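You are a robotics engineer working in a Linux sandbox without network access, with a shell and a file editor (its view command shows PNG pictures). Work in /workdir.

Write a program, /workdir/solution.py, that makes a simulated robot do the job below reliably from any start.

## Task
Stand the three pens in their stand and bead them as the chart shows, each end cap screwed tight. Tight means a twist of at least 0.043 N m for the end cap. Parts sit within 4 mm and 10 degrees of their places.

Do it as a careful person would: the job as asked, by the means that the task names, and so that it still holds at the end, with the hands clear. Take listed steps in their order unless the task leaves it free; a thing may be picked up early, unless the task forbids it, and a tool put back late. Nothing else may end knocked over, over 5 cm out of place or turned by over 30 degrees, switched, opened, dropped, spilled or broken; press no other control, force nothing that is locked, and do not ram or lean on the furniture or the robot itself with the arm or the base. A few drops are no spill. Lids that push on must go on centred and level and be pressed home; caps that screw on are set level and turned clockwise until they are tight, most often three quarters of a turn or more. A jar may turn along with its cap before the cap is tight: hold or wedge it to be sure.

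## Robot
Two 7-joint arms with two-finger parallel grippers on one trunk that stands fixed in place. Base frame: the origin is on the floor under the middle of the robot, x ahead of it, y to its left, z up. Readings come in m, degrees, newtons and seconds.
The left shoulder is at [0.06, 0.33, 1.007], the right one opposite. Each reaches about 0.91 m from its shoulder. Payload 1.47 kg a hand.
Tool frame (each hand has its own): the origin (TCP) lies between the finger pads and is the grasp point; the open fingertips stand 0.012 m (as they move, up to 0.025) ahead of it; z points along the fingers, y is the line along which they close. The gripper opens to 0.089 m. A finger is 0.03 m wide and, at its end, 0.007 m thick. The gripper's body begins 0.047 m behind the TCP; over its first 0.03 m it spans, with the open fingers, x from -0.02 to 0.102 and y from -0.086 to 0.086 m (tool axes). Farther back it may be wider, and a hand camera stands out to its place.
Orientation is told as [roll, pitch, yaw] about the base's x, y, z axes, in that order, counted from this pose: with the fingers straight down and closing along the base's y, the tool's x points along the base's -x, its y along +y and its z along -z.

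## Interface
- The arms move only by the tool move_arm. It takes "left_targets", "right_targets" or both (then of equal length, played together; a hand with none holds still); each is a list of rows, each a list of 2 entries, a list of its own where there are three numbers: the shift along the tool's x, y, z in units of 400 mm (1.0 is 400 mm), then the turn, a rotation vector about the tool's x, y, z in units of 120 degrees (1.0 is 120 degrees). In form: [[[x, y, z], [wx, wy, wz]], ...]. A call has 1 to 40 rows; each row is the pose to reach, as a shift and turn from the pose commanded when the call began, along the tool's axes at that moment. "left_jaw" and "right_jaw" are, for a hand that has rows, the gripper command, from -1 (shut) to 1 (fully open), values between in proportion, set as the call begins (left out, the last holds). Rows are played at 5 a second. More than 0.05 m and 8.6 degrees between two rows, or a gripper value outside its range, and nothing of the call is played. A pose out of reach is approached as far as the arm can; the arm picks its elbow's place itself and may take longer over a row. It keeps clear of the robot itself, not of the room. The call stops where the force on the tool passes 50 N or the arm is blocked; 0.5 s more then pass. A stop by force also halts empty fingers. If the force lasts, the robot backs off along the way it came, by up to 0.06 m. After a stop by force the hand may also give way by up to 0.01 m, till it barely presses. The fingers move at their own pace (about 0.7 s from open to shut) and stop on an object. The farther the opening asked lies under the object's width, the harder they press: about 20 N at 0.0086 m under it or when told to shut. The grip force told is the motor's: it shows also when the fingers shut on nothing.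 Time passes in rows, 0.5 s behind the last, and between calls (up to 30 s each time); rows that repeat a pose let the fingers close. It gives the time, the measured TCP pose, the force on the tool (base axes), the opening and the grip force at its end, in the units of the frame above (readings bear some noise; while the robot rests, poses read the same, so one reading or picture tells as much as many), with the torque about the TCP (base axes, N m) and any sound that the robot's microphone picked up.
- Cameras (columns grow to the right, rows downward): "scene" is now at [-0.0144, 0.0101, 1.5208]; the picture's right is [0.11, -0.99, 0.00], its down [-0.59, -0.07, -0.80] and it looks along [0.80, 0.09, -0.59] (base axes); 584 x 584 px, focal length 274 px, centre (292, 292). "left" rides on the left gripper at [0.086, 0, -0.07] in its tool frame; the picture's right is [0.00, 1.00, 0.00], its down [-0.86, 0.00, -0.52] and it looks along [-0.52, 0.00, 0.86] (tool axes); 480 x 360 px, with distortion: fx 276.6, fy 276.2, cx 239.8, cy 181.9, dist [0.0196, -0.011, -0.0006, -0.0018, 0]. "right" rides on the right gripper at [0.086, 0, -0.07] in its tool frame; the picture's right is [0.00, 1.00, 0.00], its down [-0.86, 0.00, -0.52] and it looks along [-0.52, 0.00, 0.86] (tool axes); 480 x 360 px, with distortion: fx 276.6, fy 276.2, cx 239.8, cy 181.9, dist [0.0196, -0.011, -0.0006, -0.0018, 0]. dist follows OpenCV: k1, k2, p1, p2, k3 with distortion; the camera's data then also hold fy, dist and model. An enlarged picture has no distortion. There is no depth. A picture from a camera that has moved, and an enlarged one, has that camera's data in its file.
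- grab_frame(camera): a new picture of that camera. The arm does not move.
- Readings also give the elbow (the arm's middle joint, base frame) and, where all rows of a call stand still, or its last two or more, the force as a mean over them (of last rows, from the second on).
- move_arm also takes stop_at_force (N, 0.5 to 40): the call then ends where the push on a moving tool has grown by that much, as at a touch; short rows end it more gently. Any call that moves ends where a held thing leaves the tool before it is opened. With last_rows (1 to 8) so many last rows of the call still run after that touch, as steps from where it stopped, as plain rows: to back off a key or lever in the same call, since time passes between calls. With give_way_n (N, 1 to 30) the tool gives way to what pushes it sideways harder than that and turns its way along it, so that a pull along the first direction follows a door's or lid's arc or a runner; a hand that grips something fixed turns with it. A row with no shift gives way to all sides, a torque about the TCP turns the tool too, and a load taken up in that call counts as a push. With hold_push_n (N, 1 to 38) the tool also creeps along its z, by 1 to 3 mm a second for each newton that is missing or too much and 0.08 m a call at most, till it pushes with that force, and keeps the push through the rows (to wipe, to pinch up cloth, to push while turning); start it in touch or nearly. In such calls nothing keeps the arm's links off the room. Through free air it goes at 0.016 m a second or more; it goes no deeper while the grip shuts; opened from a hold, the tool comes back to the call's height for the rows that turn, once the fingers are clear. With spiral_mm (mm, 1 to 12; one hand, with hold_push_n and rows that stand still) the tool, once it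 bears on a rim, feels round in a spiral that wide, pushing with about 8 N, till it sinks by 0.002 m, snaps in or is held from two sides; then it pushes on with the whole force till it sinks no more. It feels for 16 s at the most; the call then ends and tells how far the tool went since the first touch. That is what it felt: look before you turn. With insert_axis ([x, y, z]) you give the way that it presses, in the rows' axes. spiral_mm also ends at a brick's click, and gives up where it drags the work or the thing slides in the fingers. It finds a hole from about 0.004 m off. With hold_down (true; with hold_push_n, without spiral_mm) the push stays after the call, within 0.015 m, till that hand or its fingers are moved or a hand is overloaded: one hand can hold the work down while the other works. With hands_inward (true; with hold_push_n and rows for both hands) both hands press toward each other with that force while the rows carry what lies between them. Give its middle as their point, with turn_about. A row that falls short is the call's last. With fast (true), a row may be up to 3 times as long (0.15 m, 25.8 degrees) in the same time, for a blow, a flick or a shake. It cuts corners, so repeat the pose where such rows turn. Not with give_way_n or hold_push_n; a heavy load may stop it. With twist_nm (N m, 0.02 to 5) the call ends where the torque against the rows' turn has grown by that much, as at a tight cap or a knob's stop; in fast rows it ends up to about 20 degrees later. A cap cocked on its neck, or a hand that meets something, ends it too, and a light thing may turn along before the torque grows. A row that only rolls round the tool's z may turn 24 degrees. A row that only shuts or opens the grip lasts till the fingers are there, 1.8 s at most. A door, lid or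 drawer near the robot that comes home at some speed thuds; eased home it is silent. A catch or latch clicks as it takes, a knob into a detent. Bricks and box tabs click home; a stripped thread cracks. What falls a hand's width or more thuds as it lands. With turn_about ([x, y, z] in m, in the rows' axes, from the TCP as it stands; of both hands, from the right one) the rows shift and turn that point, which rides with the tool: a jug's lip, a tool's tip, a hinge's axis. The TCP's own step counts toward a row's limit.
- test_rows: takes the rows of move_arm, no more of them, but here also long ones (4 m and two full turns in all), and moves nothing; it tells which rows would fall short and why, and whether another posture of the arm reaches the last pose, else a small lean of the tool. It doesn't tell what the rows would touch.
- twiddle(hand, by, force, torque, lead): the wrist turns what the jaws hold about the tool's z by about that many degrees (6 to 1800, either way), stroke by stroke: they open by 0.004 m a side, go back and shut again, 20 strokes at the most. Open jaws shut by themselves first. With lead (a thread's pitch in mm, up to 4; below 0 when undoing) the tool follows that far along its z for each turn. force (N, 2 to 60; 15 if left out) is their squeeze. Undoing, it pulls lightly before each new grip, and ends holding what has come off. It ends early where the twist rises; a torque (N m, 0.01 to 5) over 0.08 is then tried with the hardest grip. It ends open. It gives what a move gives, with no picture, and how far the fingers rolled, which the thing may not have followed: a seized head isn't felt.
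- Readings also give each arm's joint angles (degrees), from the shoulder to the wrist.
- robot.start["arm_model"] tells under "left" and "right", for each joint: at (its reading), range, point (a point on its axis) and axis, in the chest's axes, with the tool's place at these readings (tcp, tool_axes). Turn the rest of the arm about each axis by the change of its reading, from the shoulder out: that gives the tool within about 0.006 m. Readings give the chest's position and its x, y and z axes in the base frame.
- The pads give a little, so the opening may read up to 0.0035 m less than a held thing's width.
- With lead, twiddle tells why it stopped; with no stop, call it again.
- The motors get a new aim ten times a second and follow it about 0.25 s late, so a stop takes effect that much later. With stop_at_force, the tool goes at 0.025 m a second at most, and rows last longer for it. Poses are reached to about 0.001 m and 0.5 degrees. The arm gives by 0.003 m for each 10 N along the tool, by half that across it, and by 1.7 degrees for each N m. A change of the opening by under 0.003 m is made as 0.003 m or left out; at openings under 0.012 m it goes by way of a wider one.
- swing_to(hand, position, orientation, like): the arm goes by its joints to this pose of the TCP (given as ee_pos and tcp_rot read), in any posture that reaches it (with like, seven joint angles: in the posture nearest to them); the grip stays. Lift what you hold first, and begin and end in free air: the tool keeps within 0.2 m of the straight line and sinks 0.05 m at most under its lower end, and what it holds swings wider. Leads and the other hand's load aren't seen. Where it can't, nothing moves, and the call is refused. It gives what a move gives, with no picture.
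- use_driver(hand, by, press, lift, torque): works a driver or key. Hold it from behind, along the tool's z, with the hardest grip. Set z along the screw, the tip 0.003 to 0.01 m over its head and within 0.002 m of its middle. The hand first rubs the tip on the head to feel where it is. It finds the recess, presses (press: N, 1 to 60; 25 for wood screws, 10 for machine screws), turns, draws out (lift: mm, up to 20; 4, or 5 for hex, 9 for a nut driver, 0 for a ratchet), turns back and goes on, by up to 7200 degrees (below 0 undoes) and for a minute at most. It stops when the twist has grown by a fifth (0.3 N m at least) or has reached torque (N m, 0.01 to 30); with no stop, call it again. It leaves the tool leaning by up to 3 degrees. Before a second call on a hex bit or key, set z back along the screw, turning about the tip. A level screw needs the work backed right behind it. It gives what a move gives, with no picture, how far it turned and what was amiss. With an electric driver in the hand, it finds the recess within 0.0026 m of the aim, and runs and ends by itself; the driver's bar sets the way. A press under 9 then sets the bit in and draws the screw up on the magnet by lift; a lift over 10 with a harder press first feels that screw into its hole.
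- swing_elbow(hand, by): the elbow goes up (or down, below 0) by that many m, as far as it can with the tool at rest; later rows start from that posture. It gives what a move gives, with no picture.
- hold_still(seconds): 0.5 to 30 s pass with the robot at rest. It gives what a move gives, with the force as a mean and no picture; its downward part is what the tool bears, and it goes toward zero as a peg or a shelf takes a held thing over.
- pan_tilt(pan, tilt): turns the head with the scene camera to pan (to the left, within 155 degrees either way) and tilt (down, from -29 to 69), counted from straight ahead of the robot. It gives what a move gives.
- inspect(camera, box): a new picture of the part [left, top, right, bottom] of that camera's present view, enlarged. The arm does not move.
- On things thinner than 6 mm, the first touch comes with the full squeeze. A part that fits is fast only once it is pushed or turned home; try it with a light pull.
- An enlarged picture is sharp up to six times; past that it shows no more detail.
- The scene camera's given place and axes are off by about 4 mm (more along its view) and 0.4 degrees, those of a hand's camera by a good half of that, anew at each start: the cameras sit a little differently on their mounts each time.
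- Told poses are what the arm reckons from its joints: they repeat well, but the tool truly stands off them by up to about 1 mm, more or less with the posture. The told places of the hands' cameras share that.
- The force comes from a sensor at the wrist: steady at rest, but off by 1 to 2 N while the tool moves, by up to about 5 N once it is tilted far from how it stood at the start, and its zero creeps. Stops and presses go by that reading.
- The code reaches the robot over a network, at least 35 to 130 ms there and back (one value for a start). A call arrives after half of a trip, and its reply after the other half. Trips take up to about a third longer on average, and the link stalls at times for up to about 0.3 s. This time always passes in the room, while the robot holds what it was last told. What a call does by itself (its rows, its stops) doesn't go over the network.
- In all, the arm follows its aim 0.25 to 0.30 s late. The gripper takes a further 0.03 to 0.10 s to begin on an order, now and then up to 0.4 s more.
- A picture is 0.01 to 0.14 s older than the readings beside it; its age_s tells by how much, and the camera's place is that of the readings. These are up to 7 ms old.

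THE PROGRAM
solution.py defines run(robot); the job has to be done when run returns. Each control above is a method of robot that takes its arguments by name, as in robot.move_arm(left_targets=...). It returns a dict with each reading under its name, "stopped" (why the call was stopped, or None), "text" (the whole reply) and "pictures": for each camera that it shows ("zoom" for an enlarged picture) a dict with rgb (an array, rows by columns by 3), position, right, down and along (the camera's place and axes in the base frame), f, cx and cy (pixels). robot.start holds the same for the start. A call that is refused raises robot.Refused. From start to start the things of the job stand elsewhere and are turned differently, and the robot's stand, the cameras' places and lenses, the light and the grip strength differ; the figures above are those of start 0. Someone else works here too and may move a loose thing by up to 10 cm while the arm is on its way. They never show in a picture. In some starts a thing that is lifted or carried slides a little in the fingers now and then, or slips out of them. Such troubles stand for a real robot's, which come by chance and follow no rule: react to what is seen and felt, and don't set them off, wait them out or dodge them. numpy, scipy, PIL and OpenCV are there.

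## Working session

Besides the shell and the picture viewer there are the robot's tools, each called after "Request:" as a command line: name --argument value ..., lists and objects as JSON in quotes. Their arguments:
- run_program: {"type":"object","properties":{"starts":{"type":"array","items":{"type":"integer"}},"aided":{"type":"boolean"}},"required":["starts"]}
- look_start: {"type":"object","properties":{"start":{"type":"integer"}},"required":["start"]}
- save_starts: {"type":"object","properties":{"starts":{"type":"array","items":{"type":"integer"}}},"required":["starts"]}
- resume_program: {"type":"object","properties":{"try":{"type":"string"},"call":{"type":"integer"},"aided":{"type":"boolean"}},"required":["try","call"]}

Start 0 reads:
clock: 0.0
left_ee_pos: [0.4617, 0.2058, 1.0863]
left_tcp_rot: [0.0, 0.0, 0.0]
left_contact_force: [0.0, 0.0, 0.0]
left_moment: [0.0, 0.0, 0.0]
left_grip_width: 0.0887
left_grip_force: 0.0
left_joint angles: [63.4, -15.3, -39.8, 109.1, -9.8, 82.8, -154.2]
left_elbow: [0.0731, 0.379, 1.3]
right_ee_pos: [0.438, -0.1483, 1.0447]
right_tcp_rot: [0.0, 0.0, 0.0]
right_contact_force: [0.0, 0.0, 0.0]
right_moment: [0.0, 0.0, 0.0]
right_grip_width: 0.0887
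right_grip_force: 0.0
right_joint angles: [83.3, -19.3, -49.8, 116.0, -14.9, 77.2, -141.4]
right_elbow: [0.0919, -0.399, 1.2948]
chest position: [-0.0, 0.0001, 1.007]
chest axes: [[1.0, 0.0, 0.0], [0.0, 1.0, 0.0], [0.0, 0.0, 1.0]]
head pan, tilt: [6.6, 36.5]
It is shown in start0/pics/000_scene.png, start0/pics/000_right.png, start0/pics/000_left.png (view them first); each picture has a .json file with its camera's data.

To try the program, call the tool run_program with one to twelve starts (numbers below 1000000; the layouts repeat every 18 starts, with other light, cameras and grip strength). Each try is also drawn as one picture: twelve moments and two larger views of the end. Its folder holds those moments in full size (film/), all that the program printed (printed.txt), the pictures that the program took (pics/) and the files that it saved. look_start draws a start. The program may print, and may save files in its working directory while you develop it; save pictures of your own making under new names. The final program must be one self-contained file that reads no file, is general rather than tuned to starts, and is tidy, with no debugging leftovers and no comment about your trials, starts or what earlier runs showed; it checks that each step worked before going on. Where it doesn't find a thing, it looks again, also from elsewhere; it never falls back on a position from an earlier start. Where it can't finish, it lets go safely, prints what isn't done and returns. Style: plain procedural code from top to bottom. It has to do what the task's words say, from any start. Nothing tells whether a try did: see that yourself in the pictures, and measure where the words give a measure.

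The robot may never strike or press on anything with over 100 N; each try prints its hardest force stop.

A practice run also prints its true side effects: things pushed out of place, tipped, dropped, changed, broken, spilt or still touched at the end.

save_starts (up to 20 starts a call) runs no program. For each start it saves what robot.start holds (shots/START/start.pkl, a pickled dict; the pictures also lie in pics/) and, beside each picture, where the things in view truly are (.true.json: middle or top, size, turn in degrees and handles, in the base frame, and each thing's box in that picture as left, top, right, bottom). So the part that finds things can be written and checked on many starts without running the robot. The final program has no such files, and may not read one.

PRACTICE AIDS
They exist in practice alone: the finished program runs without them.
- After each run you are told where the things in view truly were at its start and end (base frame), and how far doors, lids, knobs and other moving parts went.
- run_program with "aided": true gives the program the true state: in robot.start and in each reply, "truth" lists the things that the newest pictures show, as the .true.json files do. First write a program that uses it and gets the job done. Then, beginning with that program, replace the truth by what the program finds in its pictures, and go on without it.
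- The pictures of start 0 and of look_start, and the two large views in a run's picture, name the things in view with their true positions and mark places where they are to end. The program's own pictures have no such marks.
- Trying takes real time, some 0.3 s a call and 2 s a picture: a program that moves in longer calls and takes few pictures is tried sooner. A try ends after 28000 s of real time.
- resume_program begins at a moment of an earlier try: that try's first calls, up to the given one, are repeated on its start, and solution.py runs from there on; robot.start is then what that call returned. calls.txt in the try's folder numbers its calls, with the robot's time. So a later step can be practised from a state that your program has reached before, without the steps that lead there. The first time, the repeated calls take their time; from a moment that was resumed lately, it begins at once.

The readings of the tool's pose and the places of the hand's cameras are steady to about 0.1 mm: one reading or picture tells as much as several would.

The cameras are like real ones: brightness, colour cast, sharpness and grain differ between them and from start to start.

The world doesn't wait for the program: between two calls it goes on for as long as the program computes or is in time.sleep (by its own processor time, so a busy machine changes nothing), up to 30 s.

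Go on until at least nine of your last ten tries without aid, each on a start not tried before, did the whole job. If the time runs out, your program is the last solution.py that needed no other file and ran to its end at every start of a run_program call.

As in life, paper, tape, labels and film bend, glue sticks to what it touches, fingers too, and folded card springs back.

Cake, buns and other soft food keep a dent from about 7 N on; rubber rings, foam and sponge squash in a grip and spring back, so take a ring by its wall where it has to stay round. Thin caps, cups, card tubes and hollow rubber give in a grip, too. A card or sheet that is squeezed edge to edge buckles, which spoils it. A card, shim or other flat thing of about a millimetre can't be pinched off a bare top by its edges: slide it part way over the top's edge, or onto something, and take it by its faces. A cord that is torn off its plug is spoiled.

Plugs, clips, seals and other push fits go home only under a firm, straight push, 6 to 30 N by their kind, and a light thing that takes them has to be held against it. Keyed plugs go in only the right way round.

```bash
cd /workdir; ls -laR . | head -50; cat start0/pics/*.json; nproc; python3 -c "import cv2, scipy, numpy; print(cv2.__version__, scipy.__version__, numpy.__version__)"
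```

```text
.:
total 16
drwxr-xr-x  4 agent agent 4096 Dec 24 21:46 .
drwxr-xr-x 22 root  root  4096 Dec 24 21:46 ..
drwxr-xr-x  2 agent agent 4096 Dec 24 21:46 pics
drwxr-xr-x  3 agent agent 4096 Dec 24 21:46 start0

./pics:
total 8
drwxr-xr-x 2 agent agent 4096 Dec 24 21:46 .
drwxr-xr-x 4 agent agent 4096 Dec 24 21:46 ..

./start0:
total 12
drwxr-xr-x 3 agent agent 4096 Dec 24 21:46 .
drwxr-xr-x 4 agent agent 4096 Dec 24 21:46 ..
drwxr-xr-x 2 agent agent 4096 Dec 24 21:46 pics

./start0/pics:
total 972
drwxr-xr-x 2 agent agent   4096 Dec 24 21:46 .
drwxr-xr-x 3 agent agent   4096 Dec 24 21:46 ..
-rw-r--r-- 1 agent agent    273 Jan  1  1970 000_left.json
-rw-r--r-- 1 agent agent 249516 Jan  1  1970 000_left.png
-rw-r--r-- 1 agent agent    276 Jan  1  1970 000_right.json
-rw-r--r-- 1 agent agent 199632 Jan  1  1970 000_right.png
-rw-r--r-- 1 agent agent    198 Jan  1  1970 000_scene.json
-rw-r--r-- 1 agent agent 521278 Jan  1  1970 000_scene.png
{"position": [0.3763, 0.207, 1.1566], "right": [-0.0002, 1.0, 0.0005], "down": [0.8564, -0.0001, 0.5162], "along": [0.5162, 0.0006, -0.8564], "f": 276.6, "cx": 239.8, "cy": 181.9, "fy": 276.2, "dist": [0.0196, -0.011, -0.0006, -0.0018, 0], "model": "radial", "age_s": 0.03}{"position": [0.3523, -0.1475, 1.1146], "right": [-0.0005, 1.0, 0.0013], "down": [0.8568, -0.0002, 0.5156], "along": [0.5156, 0.0013, -0.8568], "f": 276.6, "cx": 239.8, "cy": 181.9, "fy": 276.2, "dist": [0.0196, -0.011, -0.0006, -0.0018, 0], "model": "radial", "age_s": 0.039}{"position": [-0.0144, 0.0101, 1.5208], "right": [0.1142, -0.9935, 0.0], "down": [-0.5911, -0.0679, -0.8037], "along": [0.7985, 0.0918, -0.595], "f": 274.3, "cx": 292.0, "cy": 292.0, "age_s": 0.049}2
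4.12.0 1.16.1 2.3.5
```

View /workdir/start0/pics/000_scene.png

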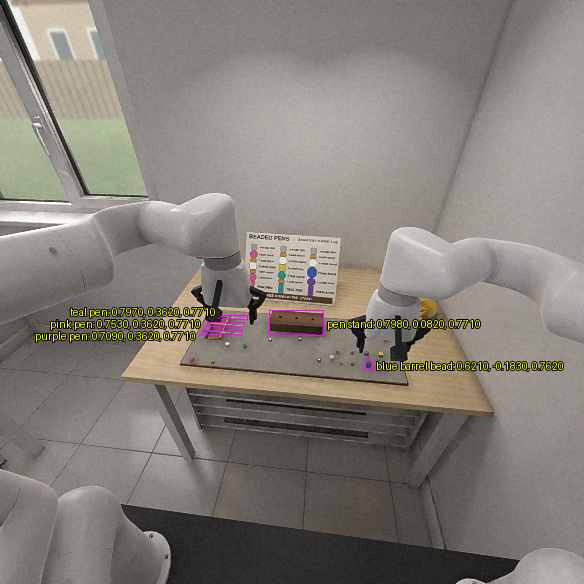

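View /workdir/start0/pics/000_right.png

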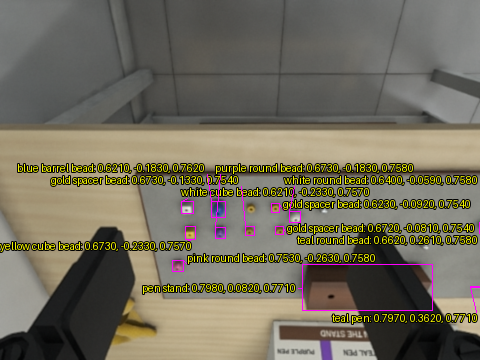

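View /workdir/start0/pics/000_left.png

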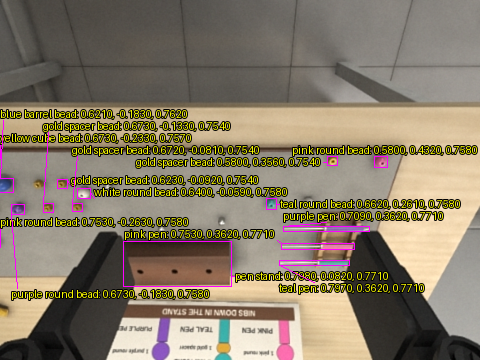

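Request:
save_starts --starts '[0,1,2,3,4,5,6,7,8,9,10,11,12,13,14,15,16,17]'

```text
shots/0: start.pkl, pics/000_scene.true.json, pics/000_right.true.json, pics/000_left.true.json
shots/1: start.pkl, pics/000_scene.true.json, pics/000_right.true.json, pics/000_left.true.json
shots/2: start.pkl, pics/000_scene.true.json, pics/000_right.true.json, pics/000_left.true.json
shots/3: start.pkl, pics/000_scene.true.json, pics/000_right.true.json, pics/000_left.true.json
shots/4: start.pkl, pics/000_scene.true.json, pics/000_right.true.json, pics/000_left.true.json
shots/5: start.pkl, pics/000_scene.true.json, pics/000_right.true.json, pics/000_left.true.json
shots/6: start.pkl, pics/000_scene.true.json, pics/000_right.true.json, pics/000_left.true.json
shots/7: start.pkl, pics/000_scene.true.json, pics/000_right.true.json, pics/000_left.true.json
shots/8: start.pkl, pics/000_scene.true.json, pics/000_right.true.json, pics/000_left.true.json
shots/9: start.pkl, pics/000_scene.true.json, pics/000_right.true.json, pics/000_left.true.json
shots/10: start.pkl, pics/000_scene.true.json, pics/000_right.true.json, pics/000_left.true.json
shots/11: start.pkl, pics/000_scene.true.json, pics/000_right.true.json, pics/000_left.true.json
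shots/12: start.pkl, pics/000_scene.true.json, pics/000_right.true.json, pics/000_left.true.json
shots/13: start.pkl, pics/000_scene.true.json, pics/000_right.true.json, pics/000_left.true.json
shots/14: start.pkl, pics/000_scene.true.json, pics/000_right.true.json, pics/000_left.true.json
shots/15: start.pkl, pics/000_scene.true.json, pics/000_right.true.json, pics/000_left.true.json
shots/16: start.pkl, pics/000_scene.true.json, pics/000_right.true.json, pics/000_left.true.json
shots/17: start.pkl, pics/000_scene.true.json, pics/000_right.true.json, pics/000_left.true.json
```

Request:
look_start --start 1

```text
clock: 0.0
left_ee_pos: [0.3864, 0.0659, 1.1025]
left_tcp_rot: [0.0, -0.1, -0.1]
left_contact_force: [0.0, 0.0, 0.0]
left_moment: [0.0, 0.0, 0.0]
left_grip_width: 0.0888
left_grip_force: 0.1
left_joint angles: [36.5, -11.1, 2.2, 106.6, 0.4, 84.4, -141.4]
left_elbow: [0.055, 0.3308, 1.305]
right_ee_pos: [0.4042, -0.2256, 1.0834]
right_tcp_rot: [0.0, 0.0, 0.0]
right_contact_force: [0.0, 0.0, 0.0]
right_moment: [0.0, 0.0, 0.0]
right_grip_width: 0.0888
right_grip_force: 0.1
right_joint angles: [89.8, -43.8, -48.6, 118.2, -31.4, 93.6, -131.6]
right_elbow: [0.099, -0.5081, 1.242]
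chest position: [0.0, -0.0001, 1.007]
chest axes: [[1.0, 0.0, 0.0], [0.0, 1.0, 0.0], [0.0, 0.0, 1.0]]
head pan, tilt: [-9.6, 36.1]
pictures: runs/002_start1/pics/000_scene.png, runs/002_start1/pics/000_right.png, runs/002_start1/pics/000_left.png
```

```bash
cd /workdir; ls shots/0 shots/0/pics; cat shots/0/pics/000_scene.true.json; echo; python3 -c "
import pickle
d=pickle.load(open('shots/0/start.pkl','rb'))
for k,v in d.items():
    if k=='pictures':
        for c,p in v.items(): print(c,{a:(b if a!='rgb' else b.shape) for a,b in p.items()})
    else: print(repr(k),v)
"
```

```text
shots/0:
pics
start.pkl

shots/0/pics:
000_left.json
000_left.png
000_left.true.json
000_right.json
000_right.png
000_right.true.json
000_scene.json
000_scene.png
000_scene.true.json
{"time_s": 0.0, "things": [{"name": "pen stand", "centre": [0.798, 0.082, 0.771], "size": [0.21, 0.08, 0.042], "yaw": -90.0, "tilt": 0, "foot_top_z": [0.75, 0.792], "box": [269, 310, 323, 335]}, {"name": "pink pen", "centre": [0.753, 0.362, 0.771], "size": [0.011, 0.011, 0.155], "yaw": 0.0, "tilt": 90, "foot_top_z": [0.766, 0.777], "box": [207, 322, 244, 326]}, {"name": "pink round bead", "centre": [0.753, -0.263, 0.758], "size": [0.018, 0.017, 0.016], "yaw": 171.0, "tilt": 0, "foot_top_z": [0.75, 0.766]}, {"name": "gold spacer bead", "centre": [0.58, 0.356, 0.754], "size": [0.014, 0.013, 0.009], "yaw": -146.0, "tilt": 0, "foot_top_z": [0.75, 0.759]}, {"name": "white cube bead", "centre": [0.621, -0.233, 0.757], "size": [0.015, 0.015, 0.015], "yaw": -90.0, "tilt": 0, "foot_top_z": [0.75, 0.765]}, {"name": "gold spacer bead", "centre": [0.623, -0.092, 0.754], "size": [0.014, 0.013, 0.009], "yaw": 70.0, "tilt": 0, "foot_top_z": [0.75, 0.759]}, {"name": "pink round bead", "centre": [0.58, 0.432, 0.758], "size":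 [0.018, 0.017, 0.016], "yaw": 97.0, "tilt": 0, "foot_top_z": [0.75, 0.766]}, {"name": "teal pen", "centre": [0.797, 0.362, 0.771], "size": [0.011, 0.011, 0.155], "yaw": 0.0, "tilt": 90, "foot_top_z": [0.766, 0.777], "box": [222, 315, 247, 319]}, {"name": "gold spacer bead", "centre": [0.672, -0.081, 0.754], "size": [0.014, 0.013, 0.009], "yaw": -6.0, "tilt": 0, "foot_top_z": [0.75, 0.759]}, {"name": "teal round bead", "centre": [0.662, 0.261, 0.758], "size": [0.018, 0.017, 0.016], "yaw": 120.0, "tilt": 0, "foot_top_z": [0.75, 0.766]}, {"name": "yellow cube bead", "centre": [0.673, -0.233, 0.757], "size": [0.015, 0.015, 0.015], "yaw": -90.0, "tilt": 0, "foot_top_z": [0.75, 0.765]}, {"name": "white round bead", "centre": [0.64, -0.059, 0.758], "size": [0.018, 0.017, 0.016], "yaw": -6.0, "tilt": 0, "foot_top_z": [0.75, 0.766]}, {"name": "gold spacer bead", "centre": [0.673, -0.133, 0.754], "size": [0.014, 0.013, 0.009], "yaw": -90.0, "tilt": 0, "foot_top_z": [0.75, 0.759]}, {"name": "purple pen", "centre": [0.709, 0.362, 0.771], "size": [0.011, 0.011, 0.155], "yaw": 0.0, "tilt": 90, "foot_top_z": [0.766, 0.777], "box": [202, 330, 241, 334]}, {"name": "purple round bead", "centre": [0.673, -0.183, 0.758], "size": [0.018, 0.017, 0.016], "yaw": -90.0, "tilt": 0, "foot_top_z": [0.75, 0.766]}, {"name": "blue barrel bead", "centre": [0.621, -0.183, 0.762], "size": [0.021, 0.02, 0.024], "yaw": -90.0, "tilt": 0, "foot_top_z": [0.75, 0.774], "box": [365, 361, 372, 368]}]}
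'stopped' None
'text' clock: 0.0
left_ee_pos: [0.4617, 0.2058, 1.0863]
left_tcp_rot: [0.0, 0.0, 0.0]
left_contact_force: [0.0, 0.0, 0.0]
left_moment: [0.0, 0.0, 0.0]
left_grip_width: 0.0887
left_grip_force: 0.0
left_joint angles: [63.4, -15.3, -39.8, 109.1, -9.8, 82.8, -154.2]
left_elbow: [0.0731, 0.379, 1.3]
right_ee_pos: [0.438, -0.1483, 1.0447]
right_tcp_rot: [0.0, 0.0, 0.0]
right_contact_force: [0.0, 0.0, 0.0]
right_moment: [0.0, 0.0, 0.0]
right_grip_width: 0.0887
right_grip_force: 0.0
right_joint angles: [83.3, -19.3, -49.8, 116.0, -14.9, 77.2, -141.4]
right_elbow: [0.0919, -0.399, 1.2948]
chest position: [-0.0, 0.0001, 1.007]
chest axes: [[1.0, 0.0, 0.0], [0.0, 1.0, 0.0], [0.0, 0.0, 1.0]]
head pan, tilt: [6.6, 36.5]
'clock' 0.0
'left_ee_pos' [0.4617, 0.2058, 1.0863]
'left_tcp_rot' [0.0, 0.0, 0.0]
'left_contact_force' [0.0, 0.0, 0.0]
'left_moment' [0.0, 0.0, 0.0]
'left_grip_width' 0.0887
'left_grip_force' 0.0
'left_joint angles' [63.4, -15.3, -39.8, 109.1, -9.8, 82.8, -154.2]
'left_elbow' [0.0731, 0.379, 1.3]
'right_ee_pos' [0.438, -0.1483, 1.0447]
'right_tcp_rot' [0.0, 0.0, 0.0]
'right_contact_force' [0.0, 0.0, 0.0]
'right_moment' [0.0, 0.0, 0.0]
'right_grip_width' 0.0887
'right_grip_force' 0.0
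'right_joint angles' [83.3, -19.3, -49.8, 116.0, -14.9, 77.2, -141.4]
'right_elbow' [0.0919, -0.399, 1.2948]
'chest position' [-0.0, 0.0001, 1.007]
'chest axes' [[1.0, 0.0, 0.0], [0.0, 1.0, 0.0], [0.0, 0.0, 1.0]]
'head pan, tilt' [6.6, 36.5]
scene {'position': array([-0.0144,  0.0101,  1.5208]), 'right': array([ 0.1142, -0.9935,  0.    ]), 'down': array([-0.5911, -0.0679, -0.8037]), 'along': array([ 0.7985,  0.0918, -0.595 ]), 'f': 274.3, 'cx': 292.0, 'cy': 292.0, 'age_s': 0.049, 'rgb': (584, 584, 3)}
right {'position': array([ 0.3523, -0.1475,  1.1146]), 'right': array([-5.0e-04,  1.0e+00,  1.3e-03]), 'down': array([ 8.568e-01, -2.000e-04,  5.156e-01]), 'along': array([ 0.5156,  0.0013, -0.8568]), 'f': 276.6, 'cx': 239.8, 'cy': 181.9, 'fy': 276.2, 'dist': array([ 0.0196, -0.011 , -0.0006, -0.0018,  0.    ]), 'model': 'radial', 'age_s': 0.039, 'rgb': (360, 480, 3)}
left {'position': array([0.3763, 0.207 , 1.1566]), 'right': array([-2.e-04,  1.e+00,  5.e-04]), 'down': array([ 8.564e-01, -1.000e-04,  5.162e-01]), 'along': array([ 5.162e-01,  6.000e-04, -8.564e-01]), 'f': 276.6, 'cx': 239.8, 'cy': 181.9, 'fy': 276.2, 'dist': array([ 0.0196, -0.011 , -0.0006, -0.0018,  0.    ]), 'model': 'radial', 'age_s': 0.03, 'rgb': (360, 480, 3)}
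'arm_model' {'left': {'at': [63.4, -15.26, -39.84, 109.14, -9.76, 82.76, -154.2], 'range': [[-175.0, 175.0], [-116.0, 118.0], [-175.0, 175.0], [-3.0, 181.0], [-175.0, 175.0], [-95.0, 178.0], [-175.0, 175.0]], 'point': [[0.06, 0.33, 0.0], [0.06, 0.33, 0.0], [0.0255, 0.3989, 0.2827], [0.073, 0.3792, 0.2933], [0.3932, 0.239, 0.3261], [0.3932, 0.239, 0.3261], [0.4617, 0.2058, 0.2291]], 'axis': [[0.0, 0.0, -1.0], [0.8942, 0.4477, 0.0], [0.1178, -0.2353, -0.9648], [0.4099, 0.8964, -0.1686], [-0.8931, 0.432, 0.1255], [0.4354, 0.9003, -0.0003], [-0.0004, 0.0006, 1.0]], 'slides': [False, False, False, False, False, False, False], 'tcp': [0.4617, 0.2057, 0.0793], 'tool_axes': [[-1.0, 0.0001, -0.0003], [0.0001, 1.0, -0.0006], [0.0004, -0.0006, -1.0]]}, 'right': {'at': [83.31, -19.25, -49.76, 116.0, -14.93, 77.18, -141.43], 'range': [[-175.0, 175.0], [-116.0, 118.0], [-175.0, 175.0], [-3.0, 181.0], [-175.0, 175.0], [-95.0, 178.0], [-175.0, 175.0]], 'point': [[0.06, -0.33, 0.0], [0.06, -0.33, 0.0], [0.0487, -0.4259, 0.2766], [0.0923, -0.3988, 0.2878], [0.3788, -0.1958, 0.2846], [0.3788, -0.1958, 0.2846], [0.4381, -0.1484, 0.1876]], 'axis': [[0.0, 0.0, 1.0], [-0.9932, 0.1165, 0.0], [-0.0384, -0.3275, 0.9441], [-0.5577, 0.791, 0.2517], [0.7621, 0.6081, -0.2224], [-0.6236, 0.7817, 0.0006], [-0.0007, 0.0002, -1.0]], 'slides': [False, False, False, False, False, False, False], 'tcp': [0.438, -0.1484, 0.0378], 'tool_axes': [[-1.0, -0.0002, 0.0007], [-0.0002, 1.0, 0.0002], [-0.0007, 0.0002, -1.0]]}}
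```

View /workdir/runs/002_start1/pics/000_scene.png

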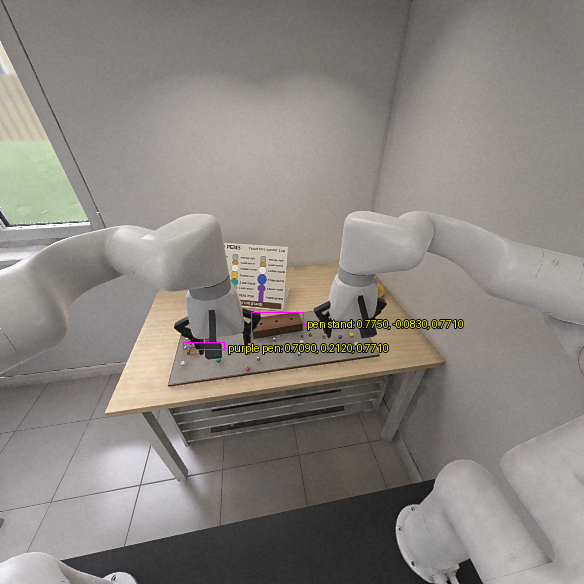

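```bash
cd /workdir; cat > tab.py <<'E'
import json,glob,pickle
for s in range(18):
    th={}
    for c in ['scene','left','right']:
        for t in json.load(open(f'shots/{s}/pics/000_{c}.true.json'))['things']:
            th[(t['name'],tuple(t['centre']))]=t
    d=pickle.load(open(f'shots/{s}/start.pkl','rb'))
    print('---',s,len(th),d['head pan, tilt'],d['left_ee_pos'],d['right_ee_pos'])
    for k,t in sorted(th.items()):
        if s<3 or 'bead' not in k[0]: print('  ',t['name'],t['centre'],t['size'],t['yaw'],t['tilt'],t['foot_top_z'], {a:b for a,b in t.items() if a not in ('name','centre','size','yaw','tilt','foot_top_z','box')})
E
python3 tab.py
python3 - <<'E'
import pickle,numpy as np,cv2
ims=[pickle.load(open(f'/workdir/shots/{s}/start.pkl','rb'))['pictures']['scene']['rgb'][190:450,110:490] for s in range(18)]
ims=[cv2.resize(i,None,fx=1.3,fy=1.3,interpolation=cv2.INTER_CUBIC) for i in ims]
m=np.vstack([np.hstack(ims[i*3:i*3+3]) for i in range(6)])
cv2.imwrite('/workdir/pics/m1.png',m[:m.shape[0]//2,:,::-1]);cv2.imwrite('/workdir/pics/m2.png',m[m.shape[0]//2:,:,::-1])
E
```

```text
--- 0 16 [6.6, 36.5] [0.4617, 0.2058, 1.0863] [0.438, -0.1483, 1.0447]
   blue barrel bead [0.621, -0.183, 0.762] [0.021, 0.02, 0.024] -90.0 0 [0.75, 0.774] {}
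   gold spacer bead [0.58, 0.356, 0.754] [0.014, 0.013, 0.009] -146.0 0 [0.75, 0.759] {}
   gold spacer bead [0.623, -0.092, 0.754] [0.014, 0.013, 0.009] 70.0 0 [0.75, 0.759] {}
   gold spacer bead [0.672, -0.081, 0.754] [0.014, 0.013, 0.009] -6.0 0 [0.75, 0.759] {}
   gold spacer bead [0.673, -0.133, 0.754] [0.014, 0.013, 0.009] -90.0 0 [0.75, 0.759] {}
   pen stand [0.798, 0.082, 0.771] [0.21, 0.08, 0.042] -90.0 0 [0.75, 0.792] {}
   pink pen [0.753, 0.362, 0.771] [0.011, 0.011, 0.155] 0.0 90 [0.766, 0.777] {}
   pink round bead [0.58, 0.432, 0.758] [0.018, 0.017, 0.016] 97.0 0 [0.75, 0.766] {}
   pink round bead [0.753, -0.263, 0.758] [0.018, 0.017, 0.016] 171.0 0 [0.75, 0.766] {}
   purple pen [0.709, 0.362, 0.771] [0.011, 0.011, 0.155] 0.0 90 [0.766, 0.777] {}
   purple round bead [0.673, -0.183, 0.758] [0.018, 0.017, 0.016] -90.0 0 [0.75, 0.766] {}
   teal pen [0.797, 0.362, 0.771] [0.011, 0.011, 0.155] 0.0 90 [0.766, 0.777] {}
   teal round bead [0.662, 0.261, 0.758] [0.018, 0.017, 0.016] 120.0 0 [0.75, 0.766] {}
   white cube bead [0.621, -0.233, 0.757] [0.015, 0.015, 0.015] -90.0 0 [0.75, 0.765] {}
   white round bead [0.64, -0.059, 0.758] [0.018, 0.017, 0.016] -6.0 0 [0.75, 0.766] {}
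   yellow cube bead [0.673, -0.233, 0.757] [0.015, 0.015, 0.015] -90.0 0 [0.75, 0.765] {}
--- 1 16 [-9.6, 36.1] [0.3864, 0.0659, 1.1025] [0.4042, -0.2256, 1.0834]
   blue barrel bead [0.621, -0.333, 0.762] [0.021, 0.02, 0.024] -90.0 0 [0.75, 0.774] {}
   gold spacer bead [0.638, -0.202, 0.754] [0.014, 0.013, 0.009] -90.0 0 [0.75, 0.759] {}
   gold spacer bead [0.657, 0.04, 0.754] [0.014, 0.013, 0.009] 34.0 0 [0.75, 0.759] {}
   gold spacer bead [0.687, -0.269, 0.754] [0.014, 0.013, 0.009] -151.0 0 [0.75, 0.759] {}
   gold spacer bead [0.706, -0.216, 0.754] [0.014, 0.013, 0.009] 10.0 0 [0.75, 0.759] {}
   pen stand [0.775, -0.083, 0.771] [0.21, 0.08, 0.042] 94.0 0 [0.75, 0.792] {}
   pink pen [0.753, 0.212, 0.771] [0.011, 0.011, 0.155] 0.0 90 [0.766, 0.777] {}
   pink round bead [0.579, 0.046, 0.758] [0.018, 0.017, 0.016] 100.0 0 [0.75, 0.766] {}
   pink round bead [0.749, -0.33, 0.758] [0.018, 0.017, 0.016] 130.0 0 [0.75, 0.766] {}
   purple pen [0.709, 0.212, 0.771] [0.011, 0.011, 0.155] 0.0 90 [0.766, 0.777] {}
   purple round bead [0.673, -0.333, 0.758] [0.018, 0.017, 0.016] -90.0 0 [0.75, 0.766] {}
   teal pen [0.797, 0.212, 0.771] [0.011, 0.011, 0.155] 0.0 90 [0.766, 0.777] {}
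   teal round bead [0.636, 0.153, 0.758] [0.018, 0.017, 0.016] 30.0 0 [0.75, 0.766] {}
   white cube bead [0.621, -0.383, 0.757] [0.015, 0.015, 0.015] -90.0 0 [0.75, 0.765] {}
   white round bead [0.672, -0.173, 0.758] [0.018, 0.017, 0.016] 93.0 0 [0.75, 0.766] {}
   yellow cube bead [0.673, -0.383, 0.757] [0.015, 0.015, 0.015] -90.0 0 [0.75, 0.765] {}
--- 2 16 [0.8, 38.6] [0.4488, 0.1131, 1.0471] [0.4101, -0.2144, 1.0824]
   blue barrel bead [0.621, -0.283, 0.762] [0.021, 0.02, 0.024] -90.0 0 [0.75, 0.774] {}
   gold spacer bead [0.579, 0.369, 0.754] [0.014, 0.013, 0.009] 133.0 0 [0.75, 0.759] {}
   gold spacer bead [0.663, -0.128, 0.754] [0.014, 0.013, 0.009] -48.0 0 [0.75, 0.759] {}
   gold spacer bead [0.703, -0.167, 0.754] [0.014, 0.013, 0.009] -157.0 0 [0.75, 0.759] {}
   gold spacer bead [0.798, -0.186, 0.754] [0.014, 0.013, 0.009] -138.0 0 [0.75, 0.759] {}
   pen stand [0.798, -0.018, 0.771] [0.21, 0.08, 0.042] -90.0 0 [0.75, 0.792] {}
   pink pen [0.753, 0.262, 0.771] [0.011, 0.011, 0.155] 0.0 90 [0.766, 0.777] {}
   pink round bead [0.549, 0.148, 0.748] [0.018, 0.017, 0.016] 101.0 0 [0.74, 0.756] {}
   pink round bead [0.758, -0.328, 0.758] [0.018, 0.017, 0.016] -79.0 0 [0.75, 0.766] {}
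   purple pen [0.709, 0.262, 0.771] [0.011, 0.011, 0.155] 0.0 90 [0.766, 0.777] {}
   purple round bead [0.673, -0.283, 0.758] [0.018, 0.017, 0.016] -90.0 0 [0.75, 0.766] {}
   teal pen [0.797, 0.262, 0.771] [0.011, 0.011, 0.155] 0.0 90 [0.766, 0.777] {}
   teal round bead [0.591, 0.319, 0.758] [0.018, 0.017, 0.016] -80.0 0 [0.75, 0.766] {}
   white cube bead [0.621, -0.333, 0.757] [0.015, 0.015, 0.015] -90.0 0 [0.75, 0.765] {}
   white round bead [0.656, -0.174, 0.758] [0.018, 0.017, 0.016] 129.0 0 [0.75, 0.766] {}
   yellow cube bead [0.673, -0.333, 0.757] [0.015, 0.015, 0.015] -90.0 0 [0.75, 0.765] {}
--- 3 16 [1.5, 47.8] [0.4397, 0.1449, 1.0529] [0.3957, -0.239, 1.0753]
   pen stand [0.799, 0.028, 0.771] [0.21, 0.08, 0.042] -90.0 0 [0.75, 0.792] {}
   pink pen [0.753, 0.308, 0.771] [0.011, 0.011, 0.155] 0.0 90 [0.766, 0.777] {}
   purple pen [0.709, 0.308, 0.771] [0.011, 0.011, 0.155] 0.0 90 [0.766, 0.777] {}
   teal pen [0.797, 0.308, 0.771] [0.011, 0.011, 0.155] 0.0 90 [0.766, 0.777] {}
--- 4 16 [5.0, 37.8] [0.359, 0.1559, 1.0973] [0.3897, -0.2493, 1.1121]
   pen stand [0.807, 0.021, 0.771] [0.21, 0.08, 0.042] -90.0 0 [0.75, 0.792] {}
   pink pen [0.761, 0.302, 0.771] [0.011, 0.011, 0.155] 0.0 90 [0.766, 0.777] {}
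   purple pen [0.717, 0.301, 0.771] [0.011, 0.011, 0.155] 0.0 90 [0.766, 0.777] {}
   teal pen [0.805, 0.302, 0.771] [0.011, 0.011, 0.155] 0.0 90 [0.766, 0.777] {}
--- 5 16 [7.4, 37.0] [0.4424, 0.1364, 1.0455] [0.4248, -0.1829, 1.0215]
   pen stand [0.798, 0.032, 0.771] [0.21, 0.08, 0.042] -90.0 0 [0.75, 0.792] {}
   pink pen [0.753, 0.312, 0.771] [0.011, 0.011, 0.155] 0.0 90 [0.766, 0.777] {}
   purple pen [0.709, 0.312, 0.771] [0.011, 0.011, 0.155] 0.0 90 [0.766, 0.777] {}
   teal pen [0.797, 0.312, 0.771] [0.011, 0.011, 0.155] 0.0 90 [0.766, 0.777] {}
--- 6 16 [-9.0, 47.1] [0.4449, 0.1302, 1.0108] [0.4128, -0.2097, 1.0377]
   pen stand [0.798, -0.068, 0.771] [0.21, 0.08, 0.042] -90.0 0 [0.75, 0.792] {}
   pink pen [0.753, 0.212, 0.771] [0.011, 0.011, 0.155] 0.0 90 [0.766, 0.777] {}
   purple pen [0.709, 0.212, 0.771] [0.011, 0.011, 0.155] 0.0 90 [0.766, 0.777] {}
   teal pen [0.797, 0.212, 0.771] [0.011, 0.011, 0.155] 0.0 90 [0.766, 0.777] {}
--- 7 16 [-9.1, 54.5] [0.3838, 0.0783, 1.0859] [0.4697, -0.336, 1.012]
   pen stand [0.798, -0.068, 0.771] [0.21, 0.08, 0.042] -90.0 0 [0.75, 0.792] {}
   pink pen [0.753, 0.212, 0.771] [0.011, 0.011, 0.155] 0.0 90 [0.766, 0.777] {}
   purple pen [0.709, 0.212, 0.771] [0.011, 0.011, 0.155] 0.0 90 [0.766, 0.777] {}
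   teal pen [0.797, 0.212, 0.771] [0.011, 0.011, 0.155] 0.0 90 [0.766, 0.777] {}
--- 8 16 [1.2, 46.0] [0.3807, 0.0918, 1.0623] [0.4237, -0.1871, 1.0385]
   pen stand [0.798, -0.018, 0.771] [0.21, 0.08, 0.042] -90.0 0 [0.75, 0.792] {}
   pink pen [0.753, 0.262, 0.771] [0.011, 0.011, 0.155] 0.0 90 [0.766, 0.777] {}
   purple pen [0.709, 0.262, 0.771] [0.011, 0.011, 0.155] 0.0 90 [0.766, 0.777] {}
   teal pen [0.797, 0.262, 0.771] [0.011, 0.011, 0.155] 0.0 90 [0.766, 0.777] {}
--- 9 16 [-6.3, 36.7] [0.5288, 0.0745, 1.1129] [0.3857, -0.3067, 1.0538]
   pen stand [0.803, -0.124, 0.771] [0.21, 0.08, 0.042] 173.0 0 [0.75, 0.792] {}
   pink pen [0.753, 0.212, 0.771] [0.011, 0.011, 0.155] 0.0 90 [0.766, 0.777] {}
   purple pen [0.709, 0.212, 0.771] [0.011, 0.011, 0.155] 0.0 90 [0.766, 0.777] {}
   teal pen [0.797, 0.212, 0.771] [0.011, 0.011, 0.155] 0.0 90 [0.766, 0.777] {}
--- 10 16 [9.8, 37.5] [0.4262, 0.1796, 1.0653] [0.426, -0.1813, 1.0156]
   pen stand [0.771, 0.027, 0.771] [0.21, 0.08, 0.042] 94.0 0 [0.75, 0.792] {}
   pink pen [0.753, 0.312, 0.771] [0.011, 0.011, 0.155] 0.0 90 [0.766, 0.777] {}
   purple pen [0.709, 0.312, 0.771] [0.011, 0.011, 0.155] 0.0 90 [0.766, 0.777] {}
   teal pen [0.797, 0.312, 0.771] [0.011, 0.011, 0.155] 0.0 90 [0.766, 0.777] {}
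--- 11 16 [-5.0, 51.8] [0.3759, 0.1098, 1.1031] [0.3957, -0.24, 1.0453]
   pen stand [0.808, -0.021, 0.771] [0.21, 0.08, 0.042] -91.0 0 [0.75, 0.792] {}
   pink pen [0.769, 0.26, 0.771] [0.011, 0.011, 0.155] -1.0 90 [0.766, 0.777] {}
   purple pen [0.725, 0.261, 0.771] [0.011, 0.011, 0.155] -1.0 90 [0.766, 0.777] {}
   teal pen [0.813, 0.259, 0.771] [0.011, 0.011, 0.155] -1.0 90 [0.766, 0.777] {}
--- 12 16 [3.6, 49.3] [0.3684, 0.1324, 1.1113] [0.3587, -0.1565, 1.1106]
   pen stand [0.79, 0.002, 0.771] [0.21, 0.08, 0.042] 43.0 0 [0.75, 0.792] {}
   pink pen [0.753, 0.312, 0.771] [0.011, 0.011, 0.155] 0.0 90 [0.766, 0.777] {}
   purple pen [0.709, 0.312, 0.771] [0.011, 0.011, 0.155] 0.0 90 [0.766, 0.777] {}
   teal pen [0.797, 0.312, 0.771] [0.011, 0.011, 0.155] 0.0 90 [0.766, 0.777] {}
--- 13 16 [0.5, 36.0] [0.4208, 0.1932, 1.0239] [0.435, -0.1556, 1.0361]
   pen stand [0.798, 0.032, 0.771] [0.21, 0.08, 0.042] -90.0 0 [0.75, 0.792] {}
   pink pen [0.753, 0.312, 0.771] [0.011, 0.011, 0.155] 0.0 90 [0.766, 0.777] {}
   purple pen [0.709, 0.312, 0.771] [0.011, 0.011, 0.155] 0.0 90 [0.766, 0.777] {}
   teal pen [0.797, 0.312, 0.771] [0.011, 0.011, 0.155] 0.0 90 [0.766, 0.777] {}
--- 14 16 [-2.5, 42.6] [0.4443, 0.1295, 1.0631] [0.5504, -0.2869, 1.0108]
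   pen stand [0.798, -0.018, 0.771] [0.21, 0.08, 0.042] -90.0 0 [0.75, 0.792] {}
   pink pen [0.753, 0.262, 0.771] [0.011, 0.011, 0.155] 0.0 90 [0.766, 0.777] {}
   purple pen [0.709, 0.262, 0.771] [0.011, 0.011, 0.155] 0.0 90 [0.766, 0.777] {}
   teal pen [0.797, 0.262, 0.771] [0.011, 0.011, 0.155] 0.0 90 [0.766, 0.777] {}
--- 15 16 [-6.2, 53.4] [0.3758, 0.1099, 1.0759] [0.5763, -0.3221, 1.017]
   pen stand [0.798, -0.018, 0.771] [0.21, 0.08, 0.042] -90.0 0 [0.75, 0.792] {}
   pink pen [0.753, 0.262, 0.771] [0.011, 0.011, 0.155] 0.0 90 [0.766, 0.777] {}
   purple pen [0.709, 0.262, 0.771] [0.011, 0.011, 0.155] 0.0 90 [0.766, 0.777] {}
   teal pen [0.797, 0.262, 0.771] [0.011, 0.011, 0.155] 0.0 90 [0.766, 0.777] {}
--- 16 16 [4.8, 45.8] [0.3678, 0.1346, 1.0938] [0.3497, -0.1754, 1.11]
   pen stand [0.798, 0.032, 0.771] [0.21, 0.08, 0.042] -90.0 0 [0.75, 0.792] {}
   pink pen [0.753, 0.312, 0.771] [0.011, 0.011, 0.155] 0.0 90 [0.766, 0.777] {}
   purple pen [0.709, 0.312, 0.771] [0.011, 0.011, 0.155] 0.0 90 [0.766, 0.777] {}
   teal pen [0.797, 0.312, 0.771] [0.011, 0.011, 0.155] 0.0 90 [0.766, 0.777] {}
--- 17 16 [-4.0, 39.2] [0.3739, 0.1161, 1.1095] [0.3971, -0.2365, 1.1032]
   pen stand [0.798, 0.032, 0.771] [0.21, 0.08, 0.042] -90.0 0 [0.75, 0.792] {}
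   pink pen [0.753, 0.312, 0.771] [0.011, 0.011, 0.155] 0.0 90 [0.766, 0.777] {}
   purple pen [0.709, 0.312, 0.771] [0.011, 0.011, 0.155] 0.0 90 [0.766, 0.777] {}
   teal pen [0.797, 0.312, 0.771] [0.011, 0.011, 0.155] 0.0 90 [0.766, 0.777] {}
```

View /workdir/pics/m1.png

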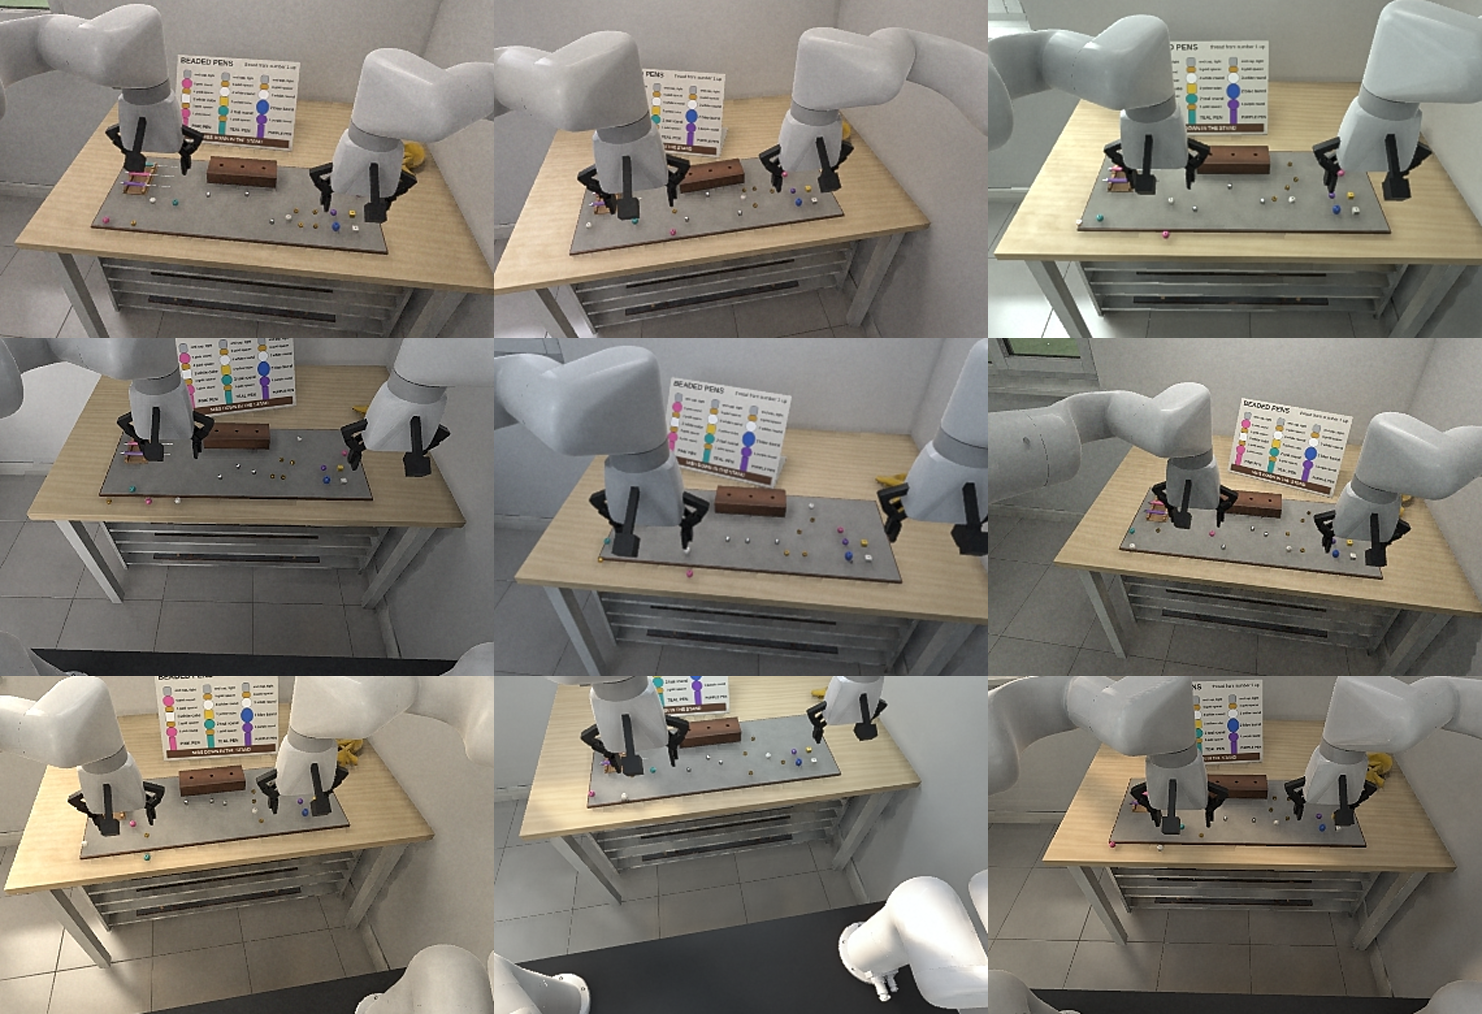

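View /workdir/pics/m2.png

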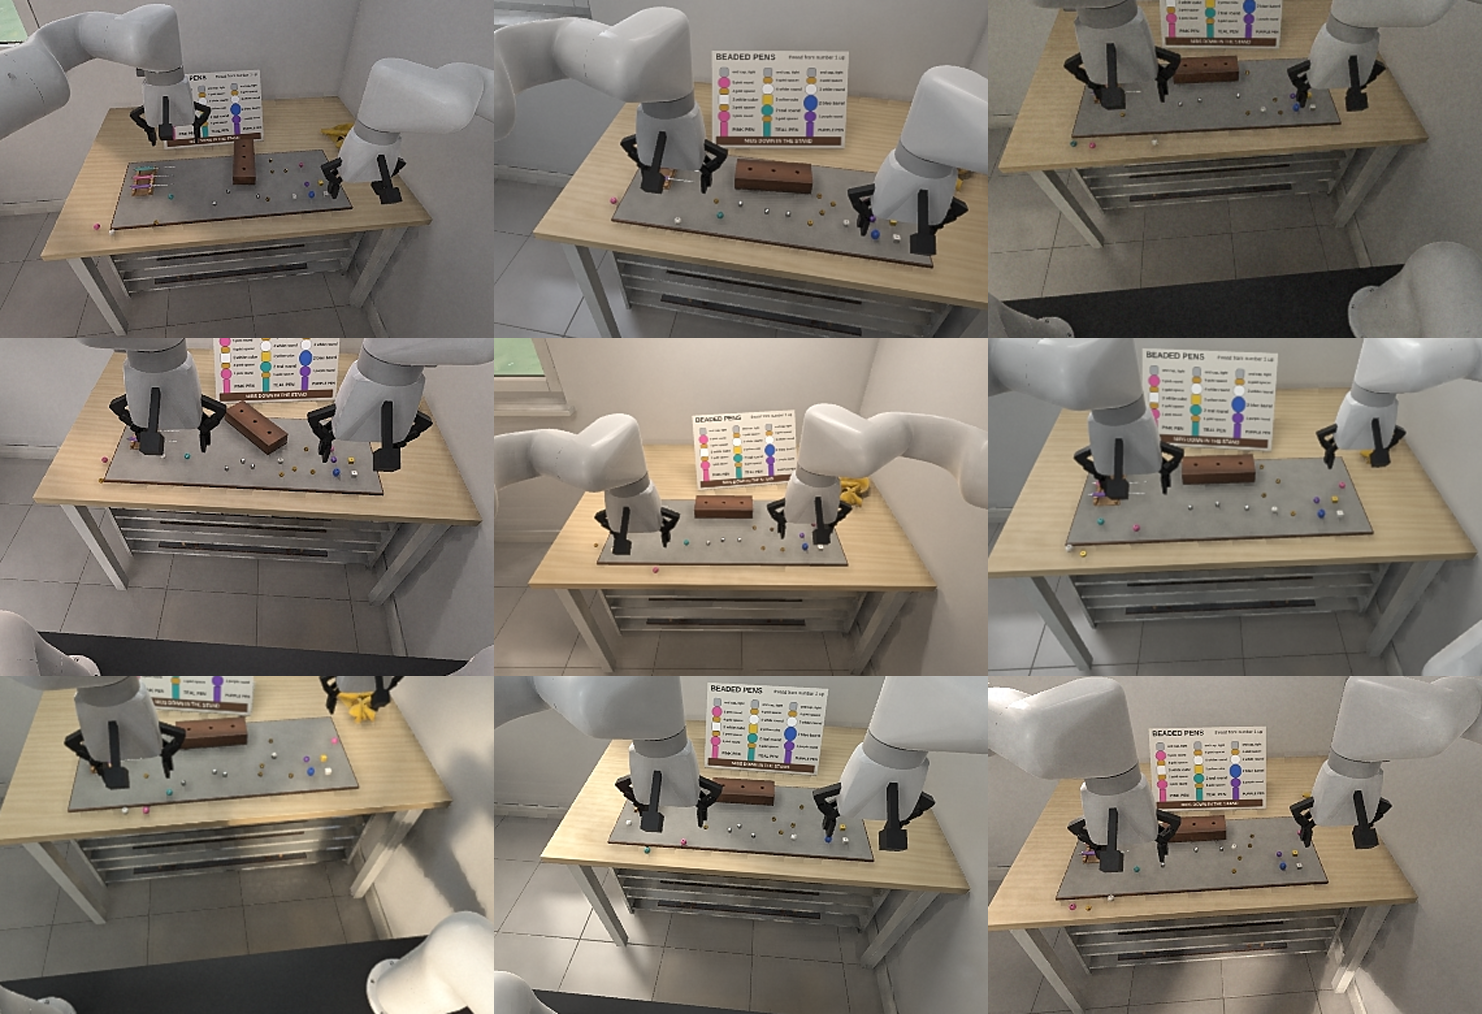

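```bash
cd /workdir; cat > lib0.py <<'E'
import numpy as np, cv2, time
from scipy.spatial.transform import Rotation as Rot
R0=np.diag([-1.,1,-1])
def rpy2R(r): return Rot.from_euler('xyz',r,degrees=True).as_matrix()@R0
def R2rpy(R): return Rot.from_matrix(R@R0).as_euler('xyz',degrees=True)
S={}
def upd(r):
    S['r']=r; return r
def pose(h):
    r=S['r']; return np.array(r[h+'_ee_pos']),rpy2R(r[h+'_tcp_rot'])
def rows_to(p0,R_0,p,R,step=0.04,ang=8,minrows=1):
    d=R_0.T@(np.array(p)-p0); w=Rot.from_matrix(R_0.T@R).as_rotvec(degrees=True)
    n=int(max(np.ceil(np.linalg.norm(d)/step),np.ceil(np.linalg.norm(w)/ang),minrows))
    return [[list(map(float,d*k/n/0.4)),list(map(float,w*k/n/120))] for k in range(1,n+1)]
def go(robot,h,p,R,jaw=None,step=0.04,**kw):
    p0,R_0=pose(h)
    a={h+'_targets':rows_to(p0,R_0,p,R,step)}
    if jaw is not None: a[h+'_jaw']=jaw
    return upd(robot.move_arm(**a,**kw))
def save(name,pic):
    cv2.imwrite(name+'.png',pic['rgb'][:,:,::-1])
E
cat lib0.py > solution.py; cat >> solution.py <<'E'
def run(robot):
    upd(robot.start)
    print(robot.start.get('truth'))
    r=go(robot,'left',[0.40,0.50,1.1],R0); print(r['text']); print(r.keys()); print(r['pictures'].keys())
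    r=go(robot,'right',[0.40,-0.50,1.1],R0)
    r=robot.pan_tilt(pan=5,tilt=42); print(r['text'])
    r=robot.grab_frame(camera='scene'); print(r['text'],r.keys())
    for b in [[235,200,345,310],[170,270,270,370],[250,270,350,370],[320,270,420,370]]:
        r=robot.inspect(camera='scene',box=b); print(r['text']); print({k:(v if k!='rgb' else v.shape) for k,v in r['pictures']['zoom'].items()})
    r=go(robot,'left',[0.70,0.34,0.93],R0)
    r=robot.grab_frame(camera='left')
    print(r.get('truth'))
    r=robot.inspect(camera='left',box=[120,60,360,300]);print(r['text']); print({k:(v if k!='rgb' else v.shape) for k,v in r['pictures']['zoom'].items()})
    r=go(robot,'right',[0.62,-0.15,0.90],R0)
    r=robot.grab_frame(camera='right')
    print(r.get('truth'))
    r=robot.inspect(camera='right',box=[120,60,360,240])
    r=go(robot,'right',[0.64,0.03,0.86],R0)
    r=robot.grab_frame(camera='right')
    print(r.get('truth'))
    r=robot.inspect(camera='right',box=[120,60,360,240])
E
```

```text
(no output)
```

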